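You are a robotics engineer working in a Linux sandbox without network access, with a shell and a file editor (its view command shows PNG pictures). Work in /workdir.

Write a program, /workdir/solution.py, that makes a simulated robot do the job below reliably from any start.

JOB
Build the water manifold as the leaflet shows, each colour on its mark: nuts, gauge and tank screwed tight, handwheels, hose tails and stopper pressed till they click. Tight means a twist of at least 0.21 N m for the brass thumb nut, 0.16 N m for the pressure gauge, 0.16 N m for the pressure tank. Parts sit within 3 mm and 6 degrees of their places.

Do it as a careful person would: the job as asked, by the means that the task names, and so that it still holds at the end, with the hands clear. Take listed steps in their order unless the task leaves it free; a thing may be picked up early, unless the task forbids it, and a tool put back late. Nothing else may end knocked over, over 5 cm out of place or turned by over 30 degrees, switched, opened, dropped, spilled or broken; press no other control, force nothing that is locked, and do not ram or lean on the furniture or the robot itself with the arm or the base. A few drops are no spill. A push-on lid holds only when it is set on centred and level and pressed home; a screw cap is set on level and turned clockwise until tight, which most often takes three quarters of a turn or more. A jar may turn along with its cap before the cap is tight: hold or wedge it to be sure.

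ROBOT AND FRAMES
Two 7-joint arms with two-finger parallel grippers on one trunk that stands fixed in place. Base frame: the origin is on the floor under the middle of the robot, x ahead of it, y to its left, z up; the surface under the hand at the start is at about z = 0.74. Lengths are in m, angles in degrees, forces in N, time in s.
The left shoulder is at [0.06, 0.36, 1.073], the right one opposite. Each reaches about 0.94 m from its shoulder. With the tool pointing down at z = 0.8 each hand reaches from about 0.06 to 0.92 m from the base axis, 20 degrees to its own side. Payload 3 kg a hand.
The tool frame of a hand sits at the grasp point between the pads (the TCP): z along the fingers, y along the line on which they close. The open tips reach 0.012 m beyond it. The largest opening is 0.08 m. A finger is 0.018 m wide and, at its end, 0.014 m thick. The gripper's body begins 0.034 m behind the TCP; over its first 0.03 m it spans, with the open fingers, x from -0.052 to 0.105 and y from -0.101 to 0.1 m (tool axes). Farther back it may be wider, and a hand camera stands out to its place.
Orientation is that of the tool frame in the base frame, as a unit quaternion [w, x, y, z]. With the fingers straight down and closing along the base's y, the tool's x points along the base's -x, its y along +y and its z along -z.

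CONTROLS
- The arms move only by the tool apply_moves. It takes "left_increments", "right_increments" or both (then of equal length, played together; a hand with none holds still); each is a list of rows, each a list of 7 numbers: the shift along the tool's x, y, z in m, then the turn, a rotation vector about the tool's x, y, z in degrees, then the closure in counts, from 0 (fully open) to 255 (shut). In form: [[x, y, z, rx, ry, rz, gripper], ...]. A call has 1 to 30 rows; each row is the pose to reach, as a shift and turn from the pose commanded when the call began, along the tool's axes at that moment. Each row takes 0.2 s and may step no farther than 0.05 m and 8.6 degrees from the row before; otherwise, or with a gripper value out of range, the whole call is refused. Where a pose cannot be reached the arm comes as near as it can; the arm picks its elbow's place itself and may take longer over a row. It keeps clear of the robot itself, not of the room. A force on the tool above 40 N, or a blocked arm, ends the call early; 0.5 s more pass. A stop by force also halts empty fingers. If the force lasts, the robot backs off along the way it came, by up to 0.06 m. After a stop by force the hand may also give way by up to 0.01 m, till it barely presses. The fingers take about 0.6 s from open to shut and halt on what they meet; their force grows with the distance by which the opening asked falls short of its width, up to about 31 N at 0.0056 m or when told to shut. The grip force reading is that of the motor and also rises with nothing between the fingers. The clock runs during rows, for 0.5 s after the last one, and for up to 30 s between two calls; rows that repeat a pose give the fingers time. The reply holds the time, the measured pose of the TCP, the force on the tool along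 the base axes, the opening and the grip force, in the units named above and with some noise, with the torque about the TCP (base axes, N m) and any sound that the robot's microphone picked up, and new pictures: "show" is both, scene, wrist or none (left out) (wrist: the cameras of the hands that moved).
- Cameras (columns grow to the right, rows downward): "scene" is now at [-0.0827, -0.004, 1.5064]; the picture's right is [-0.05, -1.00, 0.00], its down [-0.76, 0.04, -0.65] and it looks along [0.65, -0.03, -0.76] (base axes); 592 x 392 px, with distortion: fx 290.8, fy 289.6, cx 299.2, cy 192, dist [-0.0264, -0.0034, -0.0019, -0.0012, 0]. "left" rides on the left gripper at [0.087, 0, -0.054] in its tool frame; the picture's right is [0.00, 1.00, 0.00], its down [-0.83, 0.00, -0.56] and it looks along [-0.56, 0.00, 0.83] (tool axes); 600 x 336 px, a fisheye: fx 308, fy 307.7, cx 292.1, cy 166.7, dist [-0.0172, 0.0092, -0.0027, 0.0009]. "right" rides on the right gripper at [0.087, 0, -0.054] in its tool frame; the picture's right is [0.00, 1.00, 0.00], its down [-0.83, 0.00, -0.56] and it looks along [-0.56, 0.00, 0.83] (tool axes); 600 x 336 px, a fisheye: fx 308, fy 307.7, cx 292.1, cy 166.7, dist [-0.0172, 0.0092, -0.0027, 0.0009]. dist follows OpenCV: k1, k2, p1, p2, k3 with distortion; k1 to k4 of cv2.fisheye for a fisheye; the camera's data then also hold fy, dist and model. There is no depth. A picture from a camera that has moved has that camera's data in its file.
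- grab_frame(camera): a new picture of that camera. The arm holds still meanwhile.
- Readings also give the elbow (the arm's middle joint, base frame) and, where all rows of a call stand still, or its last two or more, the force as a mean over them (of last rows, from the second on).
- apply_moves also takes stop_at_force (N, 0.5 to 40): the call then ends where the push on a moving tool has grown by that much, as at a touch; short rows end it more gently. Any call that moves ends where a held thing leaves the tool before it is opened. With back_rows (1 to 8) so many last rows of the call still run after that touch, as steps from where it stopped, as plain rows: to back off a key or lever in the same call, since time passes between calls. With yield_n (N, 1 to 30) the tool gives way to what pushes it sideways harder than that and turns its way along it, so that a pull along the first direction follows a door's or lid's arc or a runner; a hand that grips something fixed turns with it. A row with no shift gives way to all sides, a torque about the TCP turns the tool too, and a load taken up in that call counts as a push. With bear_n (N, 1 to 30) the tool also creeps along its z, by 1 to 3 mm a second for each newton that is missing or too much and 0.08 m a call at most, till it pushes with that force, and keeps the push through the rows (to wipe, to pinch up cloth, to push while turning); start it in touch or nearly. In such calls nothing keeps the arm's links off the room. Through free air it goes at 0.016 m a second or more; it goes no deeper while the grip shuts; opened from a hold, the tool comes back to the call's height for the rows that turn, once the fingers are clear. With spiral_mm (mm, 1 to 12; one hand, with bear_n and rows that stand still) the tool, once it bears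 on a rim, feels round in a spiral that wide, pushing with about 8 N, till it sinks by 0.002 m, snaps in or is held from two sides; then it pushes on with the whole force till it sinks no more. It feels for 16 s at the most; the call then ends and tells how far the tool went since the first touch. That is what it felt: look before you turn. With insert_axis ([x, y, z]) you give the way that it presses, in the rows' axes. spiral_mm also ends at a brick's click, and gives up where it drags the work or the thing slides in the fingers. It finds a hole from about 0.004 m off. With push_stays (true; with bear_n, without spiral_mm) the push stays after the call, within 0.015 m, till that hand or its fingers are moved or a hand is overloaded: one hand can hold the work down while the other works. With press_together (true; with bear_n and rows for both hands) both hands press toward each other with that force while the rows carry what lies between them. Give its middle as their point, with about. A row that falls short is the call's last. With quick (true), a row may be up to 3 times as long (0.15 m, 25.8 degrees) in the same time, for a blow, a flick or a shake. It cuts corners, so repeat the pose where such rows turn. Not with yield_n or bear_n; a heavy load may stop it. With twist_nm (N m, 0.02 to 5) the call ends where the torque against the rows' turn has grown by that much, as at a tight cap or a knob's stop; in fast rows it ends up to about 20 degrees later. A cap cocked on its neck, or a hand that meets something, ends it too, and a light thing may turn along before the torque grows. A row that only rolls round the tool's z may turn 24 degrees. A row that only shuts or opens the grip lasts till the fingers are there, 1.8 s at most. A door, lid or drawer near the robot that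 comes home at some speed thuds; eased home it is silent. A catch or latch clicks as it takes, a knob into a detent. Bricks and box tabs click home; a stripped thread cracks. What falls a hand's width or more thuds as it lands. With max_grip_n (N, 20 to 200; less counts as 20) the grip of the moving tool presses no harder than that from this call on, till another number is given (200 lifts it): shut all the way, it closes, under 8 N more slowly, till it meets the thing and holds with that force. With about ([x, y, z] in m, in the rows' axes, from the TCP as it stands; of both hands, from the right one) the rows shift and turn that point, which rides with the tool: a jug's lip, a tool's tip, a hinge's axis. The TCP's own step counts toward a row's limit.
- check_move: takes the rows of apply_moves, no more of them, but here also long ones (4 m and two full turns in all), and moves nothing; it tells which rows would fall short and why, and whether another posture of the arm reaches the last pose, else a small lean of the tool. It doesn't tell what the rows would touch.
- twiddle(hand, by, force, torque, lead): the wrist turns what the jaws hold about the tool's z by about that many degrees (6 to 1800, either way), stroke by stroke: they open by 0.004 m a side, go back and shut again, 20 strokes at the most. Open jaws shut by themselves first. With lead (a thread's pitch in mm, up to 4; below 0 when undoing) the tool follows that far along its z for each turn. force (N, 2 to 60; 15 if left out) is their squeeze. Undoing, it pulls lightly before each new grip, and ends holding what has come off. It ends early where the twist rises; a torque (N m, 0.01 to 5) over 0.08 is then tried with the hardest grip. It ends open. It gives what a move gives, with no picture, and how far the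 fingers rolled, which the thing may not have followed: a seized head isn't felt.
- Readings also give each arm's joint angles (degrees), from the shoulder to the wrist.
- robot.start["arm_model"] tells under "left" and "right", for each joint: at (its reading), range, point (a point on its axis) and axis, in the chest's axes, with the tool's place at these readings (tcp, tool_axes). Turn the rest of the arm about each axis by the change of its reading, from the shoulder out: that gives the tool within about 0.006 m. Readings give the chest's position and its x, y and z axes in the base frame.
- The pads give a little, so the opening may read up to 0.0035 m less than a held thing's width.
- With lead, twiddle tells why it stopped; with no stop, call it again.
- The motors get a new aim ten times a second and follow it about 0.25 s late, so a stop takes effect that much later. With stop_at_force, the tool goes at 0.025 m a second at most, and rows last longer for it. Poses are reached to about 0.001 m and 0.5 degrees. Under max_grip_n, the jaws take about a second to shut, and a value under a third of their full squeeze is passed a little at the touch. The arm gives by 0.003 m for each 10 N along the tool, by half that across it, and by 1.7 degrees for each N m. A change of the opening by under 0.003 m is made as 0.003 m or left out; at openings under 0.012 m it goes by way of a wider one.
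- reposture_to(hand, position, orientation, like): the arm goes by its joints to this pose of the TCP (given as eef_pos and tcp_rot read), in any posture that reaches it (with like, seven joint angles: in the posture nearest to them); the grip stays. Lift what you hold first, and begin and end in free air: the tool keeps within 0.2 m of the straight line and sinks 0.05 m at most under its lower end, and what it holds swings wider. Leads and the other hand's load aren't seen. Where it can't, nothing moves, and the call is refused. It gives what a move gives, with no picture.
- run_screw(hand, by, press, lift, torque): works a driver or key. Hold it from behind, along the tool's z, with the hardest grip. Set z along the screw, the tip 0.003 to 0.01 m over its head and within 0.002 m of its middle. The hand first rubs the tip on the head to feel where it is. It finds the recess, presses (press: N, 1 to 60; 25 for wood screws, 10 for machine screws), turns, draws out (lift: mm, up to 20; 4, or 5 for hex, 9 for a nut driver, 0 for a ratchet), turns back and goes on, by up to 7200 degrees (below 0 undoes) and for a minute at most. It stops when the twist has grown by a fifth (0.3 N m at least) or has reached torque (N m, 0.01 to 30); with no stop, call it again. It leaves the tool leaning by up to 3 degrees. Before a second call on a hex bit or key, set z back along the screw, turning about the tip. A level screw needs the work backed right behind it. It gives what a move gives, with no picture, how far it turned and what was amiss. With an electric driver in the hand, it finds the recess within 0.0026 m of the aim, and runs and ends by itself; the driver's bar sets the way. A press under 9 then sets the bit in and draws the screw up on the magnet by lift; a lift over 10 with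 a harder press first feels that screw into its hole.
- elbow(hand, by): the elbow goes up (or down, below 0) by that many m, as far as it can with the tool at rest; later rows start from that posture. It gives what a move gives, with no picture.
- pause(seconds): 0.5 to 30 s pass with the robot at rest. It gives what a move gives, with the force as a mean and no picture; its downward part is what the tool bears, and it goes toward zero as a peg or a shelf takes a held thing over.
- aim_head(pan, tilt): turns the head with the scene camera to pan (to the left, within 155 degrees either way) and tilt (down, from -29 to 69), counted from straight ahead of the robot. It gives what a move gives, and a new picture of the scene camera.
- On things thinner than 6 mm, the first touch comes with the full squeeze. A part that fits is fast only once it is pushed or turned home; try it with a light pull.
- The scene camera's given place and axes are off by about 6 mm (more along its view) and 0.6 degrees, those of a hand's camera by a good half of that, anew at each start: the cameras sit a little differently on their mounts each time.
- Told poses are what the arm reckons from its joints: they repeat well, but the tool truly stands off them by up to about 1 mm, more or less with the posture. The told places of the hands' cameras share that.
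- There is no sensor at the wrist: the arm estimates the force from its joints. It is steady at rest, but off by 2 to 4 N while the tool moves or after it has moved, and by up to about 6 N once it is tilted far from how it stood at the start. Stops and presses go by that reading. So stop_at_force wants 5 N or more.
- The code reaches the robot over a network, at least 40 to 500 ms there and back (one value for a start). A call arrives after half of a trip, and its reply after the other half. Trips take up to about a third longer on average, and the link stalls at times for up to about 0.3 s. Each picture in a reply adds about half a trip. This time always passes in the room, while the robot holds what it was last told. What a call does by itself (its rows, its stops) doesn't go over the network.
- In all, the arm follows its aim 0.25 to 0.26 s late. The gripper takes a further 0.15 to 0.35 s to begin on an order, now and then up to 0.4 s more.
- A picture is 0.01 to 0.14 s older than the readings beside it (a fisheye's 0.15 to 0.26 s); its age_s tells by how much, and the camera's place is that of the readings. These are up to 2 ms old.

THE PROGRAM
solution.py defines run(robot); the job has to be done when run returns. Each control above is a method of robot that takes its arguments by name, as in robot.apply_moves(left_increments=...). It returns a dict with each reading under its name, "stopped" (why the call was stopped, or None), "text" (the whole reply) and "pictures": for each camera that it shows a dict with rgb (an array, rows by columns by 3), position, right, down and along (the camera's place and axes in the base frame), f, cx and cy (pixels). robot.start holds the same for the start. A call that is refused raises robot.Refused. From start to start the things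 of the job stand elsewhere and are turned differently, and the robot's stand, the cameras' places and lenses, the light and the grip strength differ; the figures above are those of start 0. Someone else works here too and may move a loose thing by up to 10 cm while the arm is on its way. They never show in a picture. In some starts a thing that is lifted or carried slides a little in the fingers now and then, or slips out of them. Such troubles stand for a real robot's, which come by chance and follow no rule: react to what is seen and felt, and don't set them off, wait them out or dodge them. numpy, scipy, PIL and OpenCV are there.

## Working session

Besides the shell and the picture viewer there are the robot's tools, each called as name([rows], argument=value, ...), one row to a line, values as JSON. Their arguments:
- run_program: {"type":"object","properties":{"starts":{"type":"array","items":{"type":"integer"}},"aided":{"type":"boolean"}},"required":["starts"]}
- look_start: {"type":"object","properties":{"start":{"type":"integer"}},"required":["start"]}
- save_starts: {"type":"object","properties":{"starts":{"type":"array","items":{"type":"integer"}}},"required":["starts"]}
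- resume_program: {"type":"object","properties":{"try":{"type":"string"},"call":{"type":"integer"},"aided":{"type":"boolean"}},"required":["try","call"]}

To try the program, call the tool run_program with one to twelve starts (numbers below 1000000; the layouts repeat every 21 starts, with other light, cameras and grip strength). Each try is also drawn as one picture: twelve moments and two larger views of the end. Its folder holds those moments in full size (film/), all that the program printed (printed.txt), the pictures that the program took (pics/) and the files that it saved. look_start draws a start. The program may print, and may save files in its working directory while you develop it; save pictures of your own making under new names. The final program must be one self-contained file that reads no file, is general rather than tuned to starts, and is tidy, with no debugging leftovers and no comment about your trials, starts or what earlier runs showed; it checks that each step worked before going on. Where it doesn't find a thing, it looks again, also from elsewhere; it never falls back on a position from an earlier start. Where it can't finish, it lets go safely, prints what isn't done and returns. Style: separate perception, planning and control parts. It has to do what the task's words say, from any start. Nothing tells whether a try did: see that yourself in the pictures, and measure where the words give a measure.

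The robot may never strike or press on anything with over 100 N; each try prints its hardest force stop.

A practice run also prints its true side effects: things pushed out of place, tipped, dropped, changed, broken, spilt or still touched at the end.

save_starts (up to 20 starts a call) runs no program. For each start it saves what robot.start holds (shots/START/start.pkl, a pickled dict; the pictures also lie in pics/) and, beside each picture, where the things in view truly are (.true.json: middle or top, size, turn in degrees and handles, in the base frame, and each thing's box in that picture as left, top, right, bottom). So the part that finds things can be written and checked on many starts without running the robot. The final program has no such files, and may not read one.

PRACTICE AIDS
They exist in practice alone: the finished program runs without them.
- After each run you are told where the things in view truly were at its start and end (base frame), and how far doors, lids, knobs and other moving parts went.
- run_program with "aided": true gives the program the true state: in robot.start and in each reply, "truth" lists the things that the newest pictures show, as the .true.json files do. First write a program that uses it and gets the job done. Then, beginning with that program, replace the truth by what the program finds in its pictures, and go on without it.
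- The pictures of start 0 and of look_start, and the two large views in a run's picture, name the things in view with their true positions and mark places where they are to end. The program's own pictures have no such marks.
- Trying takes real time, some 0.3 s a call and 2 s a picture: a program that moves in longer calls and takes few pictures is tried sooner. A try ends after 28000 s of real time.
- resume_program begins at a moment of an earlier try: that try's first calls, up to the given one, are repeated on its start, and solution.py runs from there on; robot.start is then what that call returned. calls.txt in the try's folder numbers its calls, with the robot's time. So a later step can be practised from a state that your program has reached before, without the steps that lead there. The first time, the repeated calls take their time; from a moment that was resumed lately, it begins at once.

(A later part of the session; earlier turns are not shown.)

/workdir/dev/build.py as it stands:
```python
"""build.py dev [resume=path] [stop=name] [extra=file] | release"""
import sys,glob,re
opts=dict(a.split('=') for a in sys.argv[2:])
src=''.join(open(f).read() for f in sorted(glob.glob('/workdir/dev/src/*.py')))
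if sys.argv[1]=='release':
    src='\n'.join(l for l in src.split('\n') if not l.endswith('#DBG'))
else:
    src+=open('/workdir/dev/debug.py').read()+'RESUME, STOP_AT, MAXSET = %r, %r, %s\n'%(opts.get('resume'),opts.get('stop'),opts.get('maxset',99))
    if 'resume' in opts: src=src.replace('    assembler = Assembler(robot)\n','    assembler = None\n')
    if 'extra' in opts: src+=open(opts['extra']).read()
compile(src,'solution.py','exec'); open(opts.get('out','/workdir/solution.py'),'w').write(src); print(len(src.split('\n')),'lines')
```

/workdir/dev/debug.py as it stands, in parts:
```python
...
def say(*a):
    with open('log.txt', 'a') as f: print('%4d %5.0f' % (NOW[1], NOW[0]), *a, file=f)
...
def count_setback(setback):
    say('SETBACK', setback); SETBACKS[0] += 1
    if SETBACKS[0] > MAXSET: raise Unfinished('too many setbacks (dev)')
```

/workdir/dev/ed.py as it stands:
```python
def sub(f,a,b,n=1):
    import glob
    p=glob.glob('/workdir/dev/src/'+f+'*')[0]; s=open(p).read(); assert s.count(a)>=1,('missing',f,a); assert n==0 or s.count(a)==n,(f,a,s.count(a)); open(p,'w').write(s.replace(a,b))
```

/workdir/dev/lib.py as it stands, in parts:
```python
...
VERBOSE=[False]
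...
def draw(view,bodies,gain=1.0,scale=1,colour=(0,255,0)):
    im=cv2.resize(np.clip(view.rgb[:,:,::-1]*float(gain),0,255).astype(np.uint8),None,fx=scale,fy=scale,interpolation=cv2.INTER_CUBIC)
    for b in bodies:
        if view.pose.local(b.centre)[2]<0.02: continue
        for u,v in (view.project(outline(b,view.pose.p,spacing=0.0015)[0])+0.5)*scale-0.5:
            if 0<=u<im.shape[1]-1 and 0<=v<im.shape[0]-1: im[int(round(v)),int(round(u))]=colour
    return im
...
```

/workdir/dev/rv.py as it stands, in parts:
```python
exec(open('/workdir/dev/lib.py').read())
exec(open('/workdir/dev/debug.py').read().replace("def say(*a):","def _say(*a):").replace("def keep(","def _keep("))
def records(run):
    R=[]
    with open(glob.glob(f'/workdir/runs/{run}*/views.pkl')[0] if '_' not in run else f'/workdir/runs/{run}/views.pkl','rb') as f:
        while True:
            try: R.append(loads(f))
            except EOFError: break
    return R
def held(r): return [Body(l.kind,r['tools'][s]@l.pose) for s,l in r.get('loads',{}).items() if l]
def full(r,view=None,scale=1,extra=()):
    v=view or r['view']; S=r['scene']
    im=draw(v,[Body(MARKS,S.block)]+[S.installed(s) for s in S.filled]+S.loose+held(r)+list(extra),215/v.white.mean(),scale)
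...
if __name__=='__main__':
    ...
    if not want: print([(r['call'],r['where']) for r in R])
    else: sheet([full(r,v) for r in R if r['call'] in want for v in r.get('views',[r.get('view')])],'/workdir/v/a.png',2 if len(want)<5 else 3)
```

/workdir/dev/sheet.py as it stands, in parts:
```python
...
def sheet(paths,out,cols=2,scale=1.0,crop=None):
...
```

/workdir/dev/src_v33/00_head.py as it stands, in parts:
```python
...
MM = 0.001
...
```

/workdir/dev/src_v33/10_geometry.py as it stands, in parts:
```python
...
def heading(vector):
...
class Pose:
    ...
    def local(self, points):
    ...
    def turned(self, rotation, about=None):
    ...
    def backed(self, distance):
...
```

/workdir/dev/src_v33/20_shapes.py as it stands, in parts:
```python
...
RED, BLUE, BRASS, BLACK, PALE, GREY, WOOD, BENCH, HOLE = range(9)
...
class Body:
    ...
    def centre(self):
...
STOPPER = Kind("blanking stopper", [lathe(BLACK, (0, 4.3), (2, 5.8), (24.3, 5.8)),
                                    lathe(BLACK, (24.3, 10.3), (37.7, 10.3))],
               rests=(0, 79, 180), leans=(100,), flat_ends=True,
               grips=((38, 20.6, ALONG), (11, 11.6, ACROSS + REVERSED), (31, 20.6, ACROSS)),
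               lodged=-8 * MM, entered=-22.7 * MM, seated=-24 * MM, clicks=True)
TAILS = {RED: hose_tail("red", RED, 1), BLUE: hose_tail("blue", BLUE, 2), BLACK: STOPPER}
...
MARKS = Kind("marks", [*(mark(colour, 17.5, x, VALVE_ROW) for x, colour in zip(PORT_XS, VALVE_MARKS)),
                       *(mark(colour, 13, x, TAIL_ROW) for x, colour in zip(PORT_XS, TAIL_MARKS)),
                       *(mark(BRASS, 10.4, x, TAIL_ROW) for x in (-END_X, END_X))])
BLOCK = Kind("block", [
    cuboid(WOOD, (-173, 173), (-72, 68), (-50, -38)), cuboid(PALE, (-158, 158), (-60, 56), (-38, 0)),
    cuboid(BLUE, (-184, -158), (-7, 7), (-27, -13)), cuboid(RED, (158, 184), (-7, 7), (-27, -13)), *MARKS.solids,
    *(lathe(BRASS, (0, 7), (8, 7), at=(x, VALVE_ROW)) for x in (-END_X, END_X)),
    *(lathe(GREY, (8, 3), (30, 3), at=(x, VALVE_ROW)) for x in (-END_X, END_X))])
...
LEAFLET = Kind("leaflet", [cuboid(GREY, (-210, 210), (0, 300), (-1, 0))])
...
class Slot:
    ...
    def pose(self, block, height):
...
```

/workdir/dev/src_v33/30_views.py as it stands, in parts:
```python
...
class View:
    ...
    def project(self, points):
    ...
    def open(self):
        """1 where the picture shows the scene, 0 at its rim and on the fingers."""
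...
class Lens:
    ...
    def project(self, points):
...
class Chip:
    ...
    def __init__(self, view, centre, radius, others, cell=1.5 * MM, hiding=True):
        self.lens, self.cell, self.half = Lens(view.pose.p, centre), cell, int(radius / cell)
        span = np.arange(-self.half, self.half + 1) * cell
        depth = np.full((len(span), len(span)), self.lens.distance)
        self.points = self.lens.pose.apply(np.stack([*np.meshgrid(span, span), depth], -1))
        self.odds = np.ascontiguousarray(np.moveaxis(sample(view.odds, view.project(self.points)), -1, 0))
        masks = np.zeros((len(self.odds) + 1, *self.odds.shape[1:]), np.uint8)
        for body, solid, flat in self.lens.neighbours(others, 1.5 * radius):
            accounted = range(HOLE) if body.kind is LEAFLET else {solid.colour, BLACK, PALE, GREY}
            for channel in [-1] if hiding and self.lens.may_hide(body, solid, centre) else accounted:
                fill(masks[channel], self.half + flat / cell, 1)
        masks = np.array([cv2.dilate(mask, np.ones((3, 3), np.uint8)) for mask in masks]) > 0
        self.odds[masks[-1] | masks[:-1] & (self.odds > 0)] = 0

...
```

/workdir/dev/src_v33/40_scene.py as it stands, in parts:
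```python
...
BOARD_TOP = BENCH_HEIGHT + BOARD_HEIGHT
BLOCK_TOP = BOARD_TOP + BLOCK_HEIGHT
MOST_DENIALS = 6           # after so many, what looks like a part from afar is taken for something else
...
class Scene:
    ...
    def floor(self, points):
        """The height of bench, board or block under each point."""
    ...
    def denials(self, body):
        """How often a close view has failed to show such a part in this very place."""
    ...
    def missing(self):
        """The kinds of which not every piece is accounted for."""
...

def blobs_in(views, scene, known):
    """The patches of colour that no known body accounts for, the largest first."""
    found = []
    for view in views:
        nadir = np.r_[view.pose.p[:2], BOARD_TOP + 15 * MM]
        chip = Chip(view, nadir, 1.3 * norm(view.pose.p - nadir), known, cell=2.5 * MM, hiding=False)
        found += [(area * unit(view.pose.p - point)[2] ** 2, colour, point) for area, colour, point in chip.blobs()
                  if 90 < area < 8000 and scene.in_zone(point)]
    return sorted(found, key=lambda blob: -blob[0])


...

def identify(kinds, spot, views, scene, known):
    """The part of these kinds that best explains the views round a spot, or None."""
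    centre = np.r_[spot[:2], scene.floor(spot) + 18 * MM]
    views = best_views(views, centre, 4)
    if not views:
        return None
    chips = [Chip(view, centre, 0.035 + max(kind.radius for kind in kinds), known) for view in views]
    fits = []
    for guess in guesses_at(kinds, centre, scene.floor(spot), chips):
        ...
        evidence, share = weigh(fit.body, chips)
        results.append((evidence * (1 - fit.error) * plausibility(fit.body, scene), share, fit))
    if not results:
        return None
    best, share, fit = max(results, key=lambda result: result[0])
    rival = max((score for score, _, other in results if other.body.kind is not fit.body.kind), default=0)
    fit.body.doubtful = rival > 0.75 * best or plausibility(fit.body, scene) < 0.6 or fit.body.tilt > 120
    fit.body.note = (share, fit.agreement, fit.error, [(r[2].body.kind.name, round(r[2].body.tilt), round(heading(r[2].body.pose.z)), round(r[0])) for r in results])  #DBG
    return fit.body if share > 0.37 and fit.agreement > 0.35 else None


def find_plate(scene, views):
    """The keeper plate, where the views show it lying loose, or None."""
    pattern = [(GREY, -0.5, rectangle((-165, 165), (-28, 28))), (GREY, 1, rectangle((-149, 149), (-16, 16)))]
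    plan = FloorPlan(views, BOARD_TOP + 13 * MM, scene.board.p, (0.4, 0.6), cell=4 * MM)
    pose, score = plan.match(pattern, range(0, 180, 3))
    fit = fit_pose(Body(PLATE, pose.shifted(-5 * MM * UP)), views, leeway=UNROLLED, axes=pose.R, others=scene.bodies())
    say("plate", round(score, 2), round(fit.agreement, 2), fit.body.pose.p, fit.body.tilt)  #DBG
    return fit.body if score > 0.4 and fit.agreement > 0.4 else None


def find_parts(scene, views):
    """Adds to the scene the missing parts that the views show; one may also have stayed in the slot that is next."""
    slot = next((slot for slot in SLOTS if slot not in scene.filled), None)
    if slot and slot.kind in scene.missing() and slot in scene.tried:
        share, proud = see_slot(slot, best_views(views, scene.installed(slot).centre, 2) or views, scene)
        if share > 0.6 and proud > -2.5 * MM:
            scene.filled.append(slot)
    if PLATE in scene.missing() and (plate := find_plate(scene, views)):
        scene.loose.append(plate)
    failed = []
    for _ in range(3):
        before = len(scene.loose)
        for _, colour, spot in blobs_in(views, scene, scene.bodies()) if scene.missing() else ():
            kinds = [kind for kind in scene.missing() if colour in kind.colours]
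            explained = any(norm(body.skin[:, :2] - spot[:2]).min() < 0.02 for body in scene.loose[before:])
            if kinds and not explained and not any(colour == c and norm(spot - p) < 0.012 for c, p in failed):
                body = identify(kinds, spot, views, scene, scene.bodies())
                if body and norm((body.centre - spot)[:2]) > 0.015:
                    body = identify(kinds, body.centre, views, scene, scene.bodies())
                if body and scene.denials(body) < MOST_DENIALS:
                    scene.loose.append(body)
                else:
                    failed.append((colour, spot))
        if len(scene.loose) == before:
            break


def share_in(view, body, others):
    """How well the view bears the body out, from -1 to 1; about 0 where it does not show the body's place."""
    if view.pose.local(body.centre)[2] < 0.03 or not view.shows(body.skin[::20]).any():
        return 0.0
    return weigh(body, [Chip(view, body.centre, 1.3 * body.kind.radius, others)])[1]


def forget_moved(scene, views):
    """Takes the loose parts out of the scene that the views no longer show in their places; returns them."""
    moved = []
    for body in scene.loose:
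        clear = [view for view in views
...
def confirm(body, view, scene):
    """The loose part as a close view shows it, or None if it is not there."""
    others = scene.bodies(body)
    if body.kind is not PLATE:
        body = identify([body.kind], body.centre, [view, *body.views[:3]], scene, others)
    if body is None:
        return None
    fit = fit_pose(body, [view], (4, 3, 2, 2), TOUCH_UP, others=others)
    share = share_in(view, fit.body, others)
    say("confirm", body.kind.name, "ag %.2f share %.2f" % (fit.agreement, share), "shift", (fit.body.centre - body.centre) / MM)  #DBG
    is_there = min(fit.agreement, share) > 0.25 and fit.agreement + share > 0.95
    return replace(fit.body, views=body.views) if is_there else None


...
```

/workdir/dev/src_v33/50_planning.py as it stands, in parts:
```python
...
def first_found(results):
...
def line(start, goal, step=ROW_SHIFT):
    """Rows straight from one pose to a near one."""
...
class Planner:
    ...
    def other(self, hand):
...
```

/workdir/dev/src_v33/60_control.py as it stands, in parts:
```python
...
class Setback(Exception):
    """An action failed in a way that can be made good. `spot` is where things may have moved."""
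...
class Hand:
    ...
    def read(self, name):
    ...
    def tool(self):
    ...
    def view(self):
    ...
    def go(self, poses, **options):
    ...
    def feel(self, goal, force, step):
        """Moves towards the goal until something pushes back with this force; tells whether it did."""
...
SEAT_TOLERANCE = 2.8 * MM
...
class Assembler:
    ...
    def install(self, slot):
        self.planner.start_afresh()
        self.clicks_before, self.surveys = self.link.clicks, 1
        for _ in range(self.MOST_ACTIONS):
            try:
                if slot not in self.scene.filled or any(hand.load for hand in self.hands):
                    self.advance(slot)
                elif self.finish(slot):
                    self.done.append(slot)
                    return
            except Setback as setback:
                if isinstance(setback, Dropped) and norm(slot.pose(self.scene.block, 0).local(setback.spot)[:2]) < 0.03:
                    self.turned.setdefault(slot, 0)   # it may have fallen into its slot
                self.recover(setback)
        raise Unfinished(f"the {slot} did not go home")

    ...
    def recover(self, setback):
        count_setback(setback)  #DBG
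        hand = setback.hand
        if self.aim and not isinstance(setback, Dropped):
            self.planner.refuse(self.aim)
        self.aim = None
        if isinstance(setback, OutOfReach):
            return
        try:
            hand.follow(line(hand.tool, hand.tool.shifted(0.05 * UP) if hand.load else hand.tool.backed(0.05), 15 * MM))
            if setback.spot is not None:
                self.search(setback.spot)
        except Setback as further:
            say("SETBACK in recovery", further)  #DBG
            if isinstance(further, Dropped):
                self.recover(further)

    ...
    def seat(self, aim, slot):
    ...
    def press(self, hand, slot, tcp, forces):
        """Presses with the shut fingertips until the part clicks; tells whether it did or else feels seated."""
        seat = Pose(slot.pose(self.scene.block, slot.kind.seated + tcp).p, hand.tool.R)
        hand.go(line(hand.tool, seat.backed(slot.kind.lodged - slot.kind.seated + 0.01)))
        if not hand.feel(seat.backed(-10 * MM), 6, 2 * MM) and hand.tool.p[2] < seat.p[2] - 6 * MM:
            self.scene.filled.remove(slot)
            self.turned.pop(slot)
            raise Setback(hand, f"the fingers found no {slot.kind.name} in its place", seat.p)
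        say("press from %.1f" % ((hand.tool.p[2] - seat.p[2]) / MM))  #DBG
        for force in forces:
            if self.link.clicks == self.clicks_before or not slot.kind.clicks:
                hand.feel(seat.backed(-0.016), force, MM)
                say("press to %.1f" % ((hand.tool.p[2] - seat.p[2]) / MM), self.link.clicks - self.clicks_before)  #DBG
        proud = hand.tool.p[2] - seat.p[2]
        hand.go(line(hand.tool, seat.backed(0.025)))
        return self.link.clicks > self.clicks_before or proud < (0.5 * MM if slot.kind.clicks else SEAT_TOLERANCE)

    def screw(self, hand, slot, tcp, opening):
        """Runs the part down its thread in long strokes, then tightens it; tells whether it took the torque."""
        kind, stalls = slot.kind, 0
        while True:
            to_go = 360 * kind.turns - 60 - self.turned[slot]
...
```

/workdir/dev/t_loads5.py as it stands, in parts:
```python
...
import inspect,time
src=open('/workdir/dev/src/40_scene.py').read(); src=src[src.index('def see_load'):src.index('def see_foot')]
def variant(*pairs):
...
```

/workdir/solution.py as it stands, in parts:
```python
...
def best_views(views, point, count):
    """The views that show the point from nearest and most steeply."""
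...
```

```bash
cd /workdir; export OMP_NUM_THREADS=1; cp -r dev/src dev/src_v33b 2>/dev/null; python3 - <<'E'
exec(open('/workdir/dev/ed.py').read())
sub('30','''            accounted = range(HOLE) if body.kind is LEAFLET else {solid.colour, BLACK, PALE, GREY}
''','''            accounted = range(HOLE) if body.kind is LEAFLET else {solid.colour, BLACK, PALE, GREY}
            if solid is BLOCK.solids[1] and body.pose.local(centre)[2] > 0:
                accounted.remove(BLACK)   # or a black part on the block would pass for a shadow
''')
sub('40','''        if len(scene.loose) == before:
            break

''','''        if len(scene.loose) == before:
            break
    if slot and slot.kind is STOPPER and STOPPER in scene.missing() and (stopper := find_on_block(scene, views)):
        scene.loose.append(stopper)


def find_on_block(scene, views):
    """The stopper where it lies among the shadows on the block, or None."""
    known = [Body(MARKS, body.pose) if body.kind is BLOCK else body for body in scene.bodies()]
    spots = [spot for _, colour, spot in blobs_in(views, scene, known, BLOCK_TOP)
             if colour == BLACK and scene.floor(spot) == BLOCK_TOP]
    bodies = (identify([STOPPER], spot, views, scene, scene.bodies()) for spot in spots[:5])
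    return first_found(body for body in bodies if body and scene.denials(body) < MOST_DENIALS)

''')
sub('40','''def blobs_in(views, scene, known):''','''def blobs_in(views, scene, known, floor=BOARD_TOP):''')
sub('40','''np.r_[view.pose.p[:2], BOARD_TOP + 15 * MM]''','''np.r_[view.pose.p[:2], floor + 15 * MM]''')
E
sed -n 60,75p dev/src/50_planning.py
cat > /tmp/z2.py <<'E'
exec(open('/workdir/dev/rv.py').read().split("if __name__")[0])
VERBOSE[0]=False
for r in records('033_start151'):
    if r['call'] in (476,523,571,616) and 'views' in r:
        S=r['scene']; t=time.time()
        known = [Body(MARKS, body.pose) if body.kind is BLOCK else body for body in S.bodies()]
        print(r['call'],[(round(a),np.round(p*1000)) for a,c,p in blobs_in(r['views'],S,known,BLOCK_TOP) if c==BLACK and S.floor(p)==BLOCK_TOP][:7])
        b=find_on_block(S,r['views'])
        print('   ',b and (b.centre,b.tilt,heading(b.pose.z),b.doubtful,b.note),time.time()-t)
        if b:
            S.loose.append(b)
            for v in b.views[:2]: 
                c=confirm(b,v,S); print('      confirm',c and c.centre)
E
python3 /tmp/z2.py
```

```text
    def dearer(self, cost, **changes):
        return replace(self, cost=self.cost + cost, **changes)


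def cheapest(aims):
    return min(filter(None, aims), key=lambda aim: aim.cost, default=None)


def first_found(results):
    return next(filter(None, results), None)


def swept_hand(opening):
    """The room that the hand needs to come and go along its own axis."""
    boxes = hand_boxes(opening)
    boxes[:, 2, 0] = boxes[:, 2, 0].min() - HOVER
476 [(278, array([ 632., -162.,  814.])), (191, array([ 630., -172.,  814.]))]
    None 0.5206613540649414
523 [(166, array([ 631., -172.,  814.])), (152, array([ 630., -176.,  814.])), (103, array([ 632., -169.,  814.])), (89, array([ 632., -165.,  814.])), (82, array([ 625., -183.,  814.])), (77, array([ 629., -167.,  814.])), (65, array([ 629., -160.,  814.]))]
    None 4.014010190963745
571 [(332, array([ 630., -160.,  814.])), (294, array([ 628., -161.,  814.])), (180, array([ 629., -172.,  814.])), (140, array([ 630., -180.,  814.])), (136, array([ 626., -179.,  814.])), (116, array([ 625., -178.,  814.])), (106, array([ 632., -171.,  814.]))]
    None 3.9867494106292725
616 [(186, array([ 631., -172.,  814.])), (128, array([ 624., -179.,  814.])), (127, array([ 628., -182.,  814.])), (112, array([ 631., -182.,  814.])), (110, array([ 628., -161.,  814.])), (109, array([ 632., -169.,  814.])), (86, array([ 631., -166.,  814.]))]
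    None 4.134517431259155
```

```bash
cd /workdir; export OMP_NUM_THREADS=1; cat > /tmp/z2.py <<'E'
exec(open('/workdir/dev/rv.py').read().split("if __name__")[0])
src=open('/workdir/dev/src/40_scene.py').read()
i=src.index('def identify'); j=src.index('def find_plate')
exec(src[i:j].replace("return fit.body if share > 0.37 and fit.agreement > 0.35 else None","return fit.body").replace("def identify","def identify2"))
ims=[]
for r in records('033_start151'):
    if r['call'] in (476,523,571,616) and 'views' in r:
        S=r['scene']; t=time.time()
        known = [Body(MARKS, body.pose) if body.kind is BLOCK else body for body in S.bodies()]
        sp=[p for a,c,p in blobs_in(r['views'],S,known,BLOCK_TOP) if c==BLACK and S.floor(p)==BLOCK_TOP][:1]
        for p in sp:
            b=identify2([STOPPER],p,r['views'],S,S.bodies())
            print(r['call'],b and (np.round(b.centre*1000),round(b.tilt),round(heading(b.pose.z)),b.doubtful,b.note))
            if b:
              for v in b.views[:2]:
                im=draw(v,[b],215/v.white.mean(),3); u=(v.project(b.centre[None])[0]*3).astype(int); im=np.pad(im,((200,200),(200,200),(0,0)))
                ims.append(im[u[1]+200-150:u[1]+200+150,u[0]+200-180:u[0]+200+180])
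sheet(ims,'/workdir/v/a.png',4)
E
python3 /tmp/z2.py; sed -n 167,328p dev/src/30_views.py
```

```text
476 None
523 None
571 None
616 None
def outline(body, eye, others=(), spacing=1.5 * MM):
    """Points on the body's visible borders, their tangents, the colour within, and its own colour beyond or else -1."""
    lens = Lens(eye, body.centre)
    spacing = max(spacing, body.kind.radius / 100)
    solids = lens.back_to_front(body)
    corners = [body.pose.apply(solid.corners) for solid in solids]
    flats = [lens.project(points) for points in corners]
    found = []
    for i, solid in enumerate(solids):
        ring, normals = hull_of(flats[i])
        start, step = corners[i][ring], corners[i][np.roll(ring, -1)] - corners[i][ring]
        lengths = norm(step) * norm(np.cross(unit(step), unit(start - eye))) + 1e-9
        along = np.arange(spacing / 2, lengths.sum(), spacing)
        edge = np.searchsorted(np.cumsum(lengths), along)
        points = start[edge] + step[edge] * (1 - (np.cumsum(lengths)[edge] - along) / lengths[edge])[:, None]
        flat, beyond = lens.project(points), np.full(len(points), -1)
        for behind, solid_behind in zip(flats[:i], solids):
            beyond[outside_by(behind, flat + 0.5 * MM * normals[edge]) < 0] = solid_behind.colour
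        keep = beyond != solid.colour
        for screen in flats[i + 1:]:
            keep &= outside_by(screen, flat) > 0.5 * MM
        found.append((points[keep], unit(step[edge])[keep], np.full(keep.sum(), solid.colour), beyond[keep]))
    columns = [np.concatenate(column) for column in zip(*found)]
    points, _, within, beyond = columns
    flat, keep = lens.project(points), np.ones(len(points), bool)
    for other, solid, screen in lens.neighbours(others, body.kind.radius):
        blends_in = (within == solid.colour) & (beyond < 0)
        lost = lens.may_hide(other, solid, points) | blends_in
        if lost.any():
            keep &= ~lost | (outside_by(screen, flat) > 0.5 * MM)
    return [column[keep] for column in columns]


@dataclass
class Borders:
    """How far a view shows a border off each point of an outline (in pixels), and how sure that is.

    `slopes` tells how each point moves towards its border as the body shifts and turns about its centre.
    """
    slopes: np.ndarray
    offsets: np.ndarray
    weights: np.ndarray

    @staticmethod
    def joined(many):
        return Borders(*(np.concatenate(column) for column in zip(*((b.slopes, b.offsets, b.weights) for b in many))))

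    def step(self, scale, stiffness, moved):
        """The change that best meets the borders, against a spring that is already stretched by `moved`."""
        step, spring = np.zeros(len(moved)), stiffness.T @ stiffness
        for _ in range(5):
            trust = self.weights / (1 + ((self.offsets - self.slopes @ step) / scale) ** 2)
            step = np.linalg.solve(self.slopes.T @ (trust[:, None] * self.slopes) + spring,
                                   self.slopes.T @ (trust * self.offsets) - spring @ moved)
        return step

    def judge(self, body, step):
        tolerance = 0.75 + 0.4 * MM * norm(self.slopes[:, :3])
        misses = np.where(self.weights > 0.3, np.minimum(np.abs(self.offsets - self.slopes @ step) / tolerance, 1), 1)
        return Fit(body, len(misses), int((misses < 1).sum()), misses.mean() if len(misses) else 1.0)


class Scan:
    """Lines across an outline in a view; they reach so many pixels to each side, from within to without."""

    SPAN = 6   # half pixels on either side of a step that are compared

    def __init__(self, view, points, tangents, reach):
        pixels = view.project(points)
        normals = unit(view.project(points + 0.1 * MM * tangents) - pixels)[:, ::-1] * [1, -1]
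        steps = np.arange(-2 * reach - self.SPAN, 2 * reach + self.SPAN + 1) / 2
        self.lines = pixels[:, None] + steps[:, None] * normals[:, None]
        self.index = np.arange(self.SPAN, len(steps) - self.SPAN)
        self.steps, self.each = steps[self.index], np.arange(len(points))
        moves = [view.project(points + 0.1 * MM * direction) - pixels for direction in np.eye(3)]
        self.slopes = (np.stack(moves, 1) * normals[:, None]).sum(2) / (0.1 * MM)

    def fall(self, profiles, span=SPAN):
        """By how much the profiles along the lines fall at each step."""
        return sum(profiles[:, self.index - k] - profiles[:, self.index + k] for k in range(1, span + 1)) / span

    def peaks(self, merit):
        """The best step of each line, its offset in pixels, and whether the merit truly peaks there."""
        best = np.clip(merit.argmax(1), 1, len(self.index) - 2)
        before, peak, after = (merit[self.each, best + k] for k in (-1, 0, 1))
        skew = np.clip((after - before) / np.maximum(2 * peak - before - after, 1e-6), -1, 1)
        return best, self.steps[best] + 0.25 * skew, peak >= np.maximum(before, after)


def find_borders(view, body, reach, others=()):
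    """Looks up to `reach` pixels to each side of the outline: by colour, and over a short reach by sharpness."""
    points, tangents, within, beyond = outline(body, view.pose.p, others)
    if not len(points):
        return Borders(np.zeros((0, 6)), np.zeros(0), np.zeros(0))
    scan = Scan(view, points, tangents, reach)
    shades, odds = sample(view.shades, scan.lines), sample(view.odds, scan.lines)
    ending, beginning = scan.fall(odds[scan.each, :, within]), -scan.fall(odds[scan.each, :, beyond])
    contrast = np.maximum(ending, beginning * (beyond[:, None] >= 0)) / 2
    darkening = scan.fall(np.log(shades.mean(2) + 20))
    if body.kind is PLATE:   # it may lie over things of its own grey
        contrast = np.maximum(contrast, np.minimum(2 * np.abs(darkening), 0.5))
    elif body.kind is STOPPER:   # from close by it takes the tint of what is round it
        contrast = np.maximum(contrast, np.minimum(-0.6 * darkening, 0.5))
    merit = contrast * (1 - 0.3 * (scan.steps / reach) ** 2) if reach > 2 else norm(scan.fall(shades, 2))
    best, offsets, peaked = scan.peaks(merit)
    weights = np.clip(2.5 * contrast[scan.each, best] - 0.25, 0, 1) * peaked
    shown = sample(view.open, scan.lines[:, [scan.SPAN - 2, scan.lines.shape[1] // 2, 1 - scan.SPAN]]).min(1) > 0.9
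    slopes = np.hstack([scan.slopes, np.cross(points - body.centre, scan.slopes)])
    return Borders(slopes[shown], offsets[shown], weights[shown])


@dataclass
class Fit:
    body: Body
    shown: int         # the number of outline points that the pictures could show
    support: int       # the number of them that lie on a border there
    error: float       # how far the outline lies off the borders, from 0 to 1

    @property
    def agreement(self):
        return self.support / max(self.shown, 1)


def closer(*fits):
    return min(fits, key=lambda fit: fit.error)


SWELL = 0.4   # pixels by which glare and blur may widen a whole outline
FREE = (0.02, 0.02, 0.02, 30, 30, 30)
FLAT = (0.05, 0.05, 1e-5, 0.005, 0.005, 30)
RESTING = (0.02, 0.02, 0.1 * MM, 0.005, 0.005, 20)
AT_HEIGHT = (0.02, 0.02, 0.1 * MM, 5, 5, 20)
UNROLLED = (0.02, 0.02, 0.02, 0.005, 30, 30)
TOUCH_UP = (2 * MM, 2 * MM, 0.1 * MM, 0.2, 0.2, 2)
NUDGED = (3 * MM, 3 * MM, 0.5 * MM, 0.005, 0.005, 0.5)
IN_HAND = (0.7 * MM, 2 * MM, 0.7 * MM, 0.5, 1, 0.5)
SLID_IN_HAND = (MM, 2 * MM, 4 * MM, 3, 5, 2)
STANDING = (2 * MM, 2 * MM, 0.2 * MM, 0.5, 3, 0.5)
SLIDING = (2 * MM, 2 * MM, 1e-5, 0.005, 0.005, 0.005)
IN_SLOT = (0.2 * MM, 0.2 * MM, 5 * MM, 0.1, 0.1, 0.1)


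def springs(leeway):
    return 1 / np.r_[leeway[:3], np.radians(leeway[3:])]


def fit_pose(body, views, reaches=(6, 4, 3, 2, 2), leeway=FREE, axes=np.eye(3), others=(), pivot=None):
    """Moves the body until its outline meets the views; `leeway` limits shifts and turns along `axes` at `pivot`."""
    at_pivot = np.eye(6)
    if pivot is not None:
        at_pivot[:3, 3:] = np.cross(np.eye(3), pivot - body.centre).T
    stiffness = block_diag(springs(leeway)[:, None] * np.kron(np.eye(2), axes.T) @ at_pivot, 1 / SWELL)
    start, moved = body, np.zeros(6)
    for reach in reaches:
        borders = Borders.joined([find_borders(view, body, reach, others) for view in views])
        borders.slopes = np.column_stack([borders.slopes, np.ones(len(borders.slopes))])
        step = borders.step(0.4 * reach, stiffness, np.r_[moved, 0])
        moved += step[:6]
        body = Body(body.kind, start.pose.turned(spun(moved[3:]), start.centre).shifted(moved[:3]), tuple(views))
    return borders.judge(body, step)

Traceback (most recent call last):
  File "/tmp/z2.py", line 18, in <module>
    sheet(ims,'/workdir/v/a.png',4)
    ~~~~~^^^^^^^^^^^^^^^^^^^^^^^^^^
  File "/workdir/sheet.py", line 9, in sheet
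    h=max(i.shape[0] for i in ims); w=max(i.shape[1] for i in ims)
ValueError: max() iterable argument is empty
```

```bash
cd /workdir; export OMP_NUM_THREADS=1; sed -n 8,16p dev/src/20_shapes.py; python3 - <<'E'
exec(open('/workdir/dev/ed.py').read())
sub('30','''if solid is BLOCK.solids[1] and body''','''if solid in BLOCK.solids[:2] and body''')
E
python3 /tmp/z2.py
```

```text
@dataclass
class Solid:
    """A convex piece of one colour: the points that span it, and points all over its surface."""
    colour: int
    corners: np.ndarray
    skin: np.ndarray
Traceback (most recent call last):
  File "/tmp/z2.py", line 10, in <module>
    sp=[p for a,c,p in blobs_in(r['views'],S,known,BLOCK_TOP) if c==BLACK and S.floor(p)==BLOCK_TOP][:1]
                       ~~~~~~~~^^^^^^^^^^^^^^^^^^^^^^^^^^^^^^
  File "/workdir/dev/src/40_scene.py", line 177, in blobs_in
    chip = Chip(view, nadir, 1.3 * norm(view.pose.p - nadir), known, cell=2.5 * MM, hiding=False)
  File "/workdir/dev/src/30_views.py", line 341, in __init__
    if solid in BLOCK.solids[:2] and body.pose.local(centre)[2] > 0:
       ^^^^^^^^^^^^^^^^^^^^^^^^^
  File "<string>", line 13, in __eq__
ValueError: operands could not be broadcast together with shapes (8,3) (64,3) 
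```

```bash
cd /workdir; export OMP_NUM_THREADS=1; python3 - <<'E'
exec(open('/workdir/dev/ed.py').read())
sub('30','''if solid in BLOCK.solids[:2] and body''','''if body.kind is BLOCK and solid.colour in (WOOD, PALE) and body''')
E
python3 /tmp/z2.py
```

```text
476 (array([ 635., -184.,  808.]), 82, 111, np.False_, (np.float64(0.9682926649457952), 0.956989247311828, np.float64(0.24570506813253923), [('blanking stopper', 82, 111, 293), ('blanking stopper', 79, 112, 277), ('blanking stopper', 171, -59, 48), ('blanking stopper', 180, -43, 44), ('blanking stopper', 80, -118, 28), ('blanking stopper', 79, -118, 24), ('blanking stopper', 76, 154, 15), ('blanking stopper', 79, 154, 14)]))
523 (array([ 636., -184.,  807.]), 79, 112, np.False_, (np.float64(0.9078956842422485), 0.9830508474576272, np.float64(0.2886196663498771), [('blanking stopper', 79, 112, 465), ('blanking stopper', 79, 112, 428), ('blanking stopper', 176, 5, 149), ('blanking stopper', 180, 12, 117)]))
571 (array([ 635., -184.,  808.]), 84, 110, np.False_, (np.float64(0.9714094899332942), 0.9725274725274725, np.float64(0.2868271325019285), [('blanking stopper', 84, 110, 483), ('blanking stopper', 79, 111, 450), ('blanking stopper', 177, 21, 156), ('blanking stopper', 180, 20, 127), ('blanking stopper', 87, -109, 74), ('blanking stopper', 79, -111, 69), ('blanking stopper', 84, 110, 488)]))
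616 (array([ 635., -184.,  808.]), 80, 111, np.False_, (np.float64(0.967700247438798), 0.9944444444444445, np.float64(0.2118361113973357), [('blanking stopper', 80, 111, 553), ('blanking stopper', 79, 112, 537), ('blanking stopper', 173, 8, 165), ('blanking stopper', 180, -8, 148), ('blanking stopper', 102, 101, 175), ('blanking stopper', 3, 18, 25), ('blanking stopper', 0, 90, 31)]))
```

View /workdir/v/a.png

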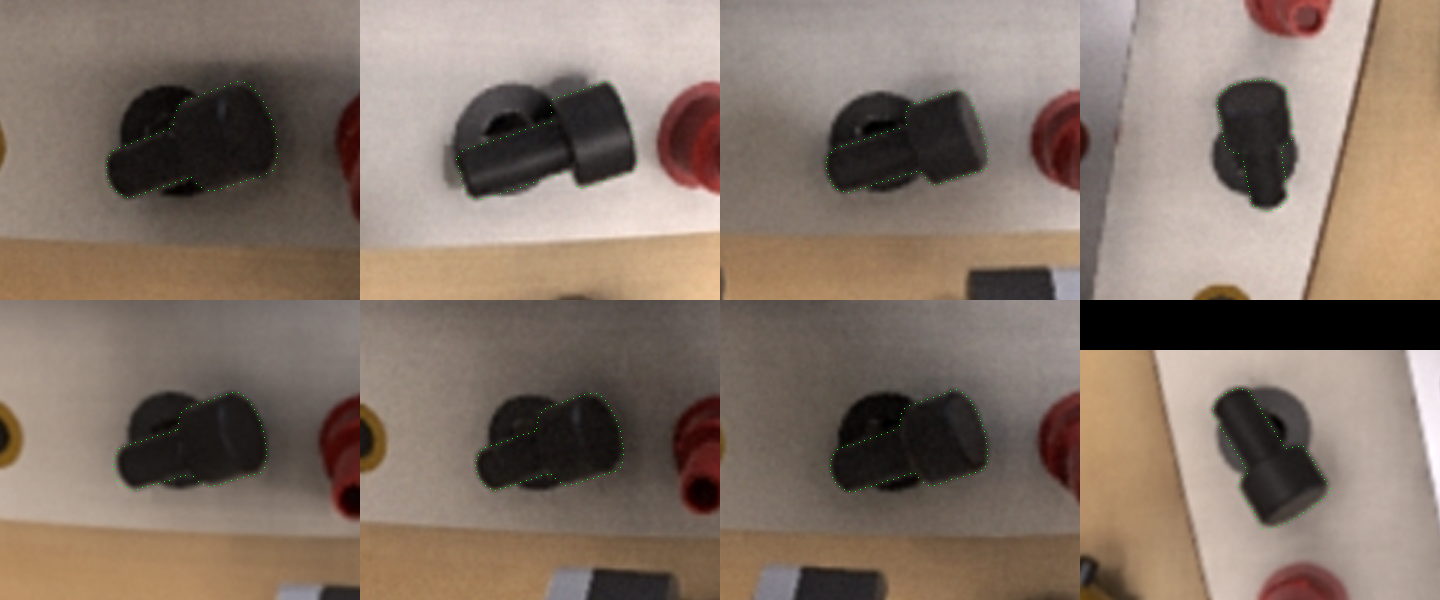

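```bash
cd /workdir; export OMP_NUM_THREADS=1; python3 - <<'E'
exec(open('/workdir/dev/ed.py').read())
sub('60','''        if not hand.feel(seat.backed(-10 * MM), 6, 2 * MM) and hand.tool.p[2] < seat.p[2] - 6 * MM:
            self.scene.filled.remove(slot)
            self.turned.pop(slot)
            raise Setback(hand, f"the fingers found no {slot.kind.name} in its place", seat.p)
        say("press from %.1f" % ((hand.tool.p[2] - seat.p[2]) / MM))  #DBG
        for force in forces:
            if self.link.clicks == self.clicks_before or not slot.kind.clicks:
                hand.feel(seat.backed(-0.016), force, MM)
                say("press to %.1f" % ((hand.tool.p[2] - seat.p[2]) / MM), self.link.clicks - self.clicks_before)  #DBG
        proud = hand.tool.p[2] - seat.p[2]
        hand.go(line(hand.tool, seat.backed(0.025)))
        return self.link.clicks > self.clicks_before or proud < (0.5 * MM if slot.kind.clicks else SEAT_TOLERANCE)
''','''        hand.feel(seat.backed(-10 * MM), 6, 2 * MM)
        say("press from %.1f" % ((hand.tool.p[2] - seat.p[2]) / MM))  #DBG
        for force in forces:
            if hand.tool.p[2] > seat.p[2] - 4 * MM and not self.has_clicked(slot):
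                hand.feel(seat.backed(-0.016), force, MM)
                say("press to %.1f" % ((hand.tool.p[2] - seat.p[2]) / MM), self.link.clicks - self.clicks_before)  #DBG
        proud = hand.tool.p[2] - seat.p[2]
        hand.go(line(hand.tool, seat.backed(0.025)))
        if not self.has_clicked(slot) and not -3.5 * MM < proud < 5 * MM:
            self.scene.filled.remove(slot)
            self.turned.pop(slot)
            raise Setback(hand, f"the fingers found no {slot.kind.name} standing in its place", seat.p)
        return self.has_clicked(slot) or proud < (0.5 * MM if slot.kind.clicks else SEAT_TOLERANCE)

    def has_clicked(self, slot):
        return slot.kind.clicks and self.link.clicks > self.clicks_before
''')
sub('60','''                    self.done.append(slot)
                    return
''','''                    self.done.append(slot)
                    state = "tight" if slot.kind.turns else "clicked home" if self.has_clicked(slot) else "on its seat"
                    return print(f"The {slot} is {state}.")
''')
sub('60','''        count_setback(setback)  #DBG
''','''        count_setback(setback)  #DBG
        print(f"Setback: {setback}.")
''')
sub('40','''    share = share_in(view, fit.body, others)
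    say("confirm"''','''    on_block = scene.floor(body.centre) == BLOCK_TOP   # where a mark of its own colour may be all that is behind it
    share = share_in(view, fit.body, [other for other in others if not (on_block and other.kind is BLOCK)])
    say("confirm"''')
E
cat > /tmp/z3.py <<'E'
exec(open('/workdir/dev/rv.py').read().split("if __name__")[0])
VERBOSE[0]=True
for r in records('033_start153'):
    if r['call'] in (453,):
        S=r['scene']; b=[b for b in S.loose if b.kind is TAILS[BLUE]]
        print(r['call'],r['where'],len(b))
        for x in b:
            c=confirm(x,r['view'],S); print(c and (c.centre,c.tilt))
for r in records('033_start151'):
    if r['call'] in (476,) and 'views' in r:
        S=r['scene']; find_parts(S,r['views']); print([(b.kind.name,np.round(b.centre*1000)) for b in S.loose])
        b=S.loose[-1]
        for v in r['views']: c=confirm(b,v,S); print(c and (c.centre,c.tilt))
E
python3 /tmp/z3.py; grep -n "press(" dev/src/60_control.py; grep -c "" dev/src/*.py
```

```text
453 fetch/hover 1
None
[('pressure tank', array([ 740., -122.,  774.])), ('pressure gauge', array([719.,  84., 774.])), ('blue handwheel', array([ 499., -451.,  757.])), ('red handwheel', array([472.,  88., 757.])), ('red handwheel', array([447., 283., 757.])), ('blue handwheel', array([ 417., -412.,  754.])), ('blanking stopper', array([ 635., -184.,  808.]))]
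confirm blanking stopper ag 0.96 share 0.99 shift [ 0.1  -0.02 -0.  ]
(array([ 0.64, -0.18,  0.81]), np.float64(82.30483834314705))
confirm blanking stopper ag 0.98 share 0.97 shift [-0.06  0.01 -0.  ]
(array([ 0.64, -0.18,  0.81]), np.float64(81.82123238541472))
602:            return self.press(aim.hand, slot, tcp, (34, 38))
603:        return proud < SEAT_TOLERANCE or self.press(aim.hand, slot, tcp, (14,))
618:    def press(self, hand, slot, tcp, forces):
dev/src/00_head.py:18
dev/src/10_geometry.py:170
dev/src/20_shapes.py:260
dev/src/30_views.py:415
dev/src/40_scene.py:402
dev/src/50_planning.py:617
dev/src/60_control.py:684
```

```bash
cd /workdir; export OMP_NUM_THREADS=1; cat > /tmp/z3.py <<'E'
exec(open('/workdir/dev/rv.py').read().split("if __name__")[0])
R=records('033_start153')
sv=[r for r in R if r['call']==451 and 'views' in r][0]
r=[r for r in R if r['call']==453][0]
S=r['scene']; x=[b for b in S.loose if b.kind is TAILS[BLUE]][0]; print(len(x.views))
x.views=tuple(best_views(sv['views'],x.centre,4)); VERBOSE[0]=True
c=confirm(x,r['view'],S); print(c and (c.centre,c.tilt))
E
python3 /tmp/z3.py; python3 dev/build.py release; awk 'length>120' solution.py | wc -l; grep -n "DBG\|say(\|keep(\|open(\|pickle\|truth" solution.py | head; python3 -c "
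import ast,sys; src=open('/workdir/solution.py').read(); ast.parse(src); exec(compile(src,'s','exec'),{}); print('ok',len(src.splitlines()))"
```

```text
0
confirm blue hose tail ag 0.74 share 0.88 shift [-1.7  -1.52 -0.01]
(array([ 0.58, -0.12,  0.83]), np.float64(18.93656130949747))
2529 lines
0
544:    def open(self):
ok 2528
```

```bash
cd /workdir; cp -r dev/src dev/src_v34; cp solution.py dev/release_v34.py
```

```text
(no output)
```

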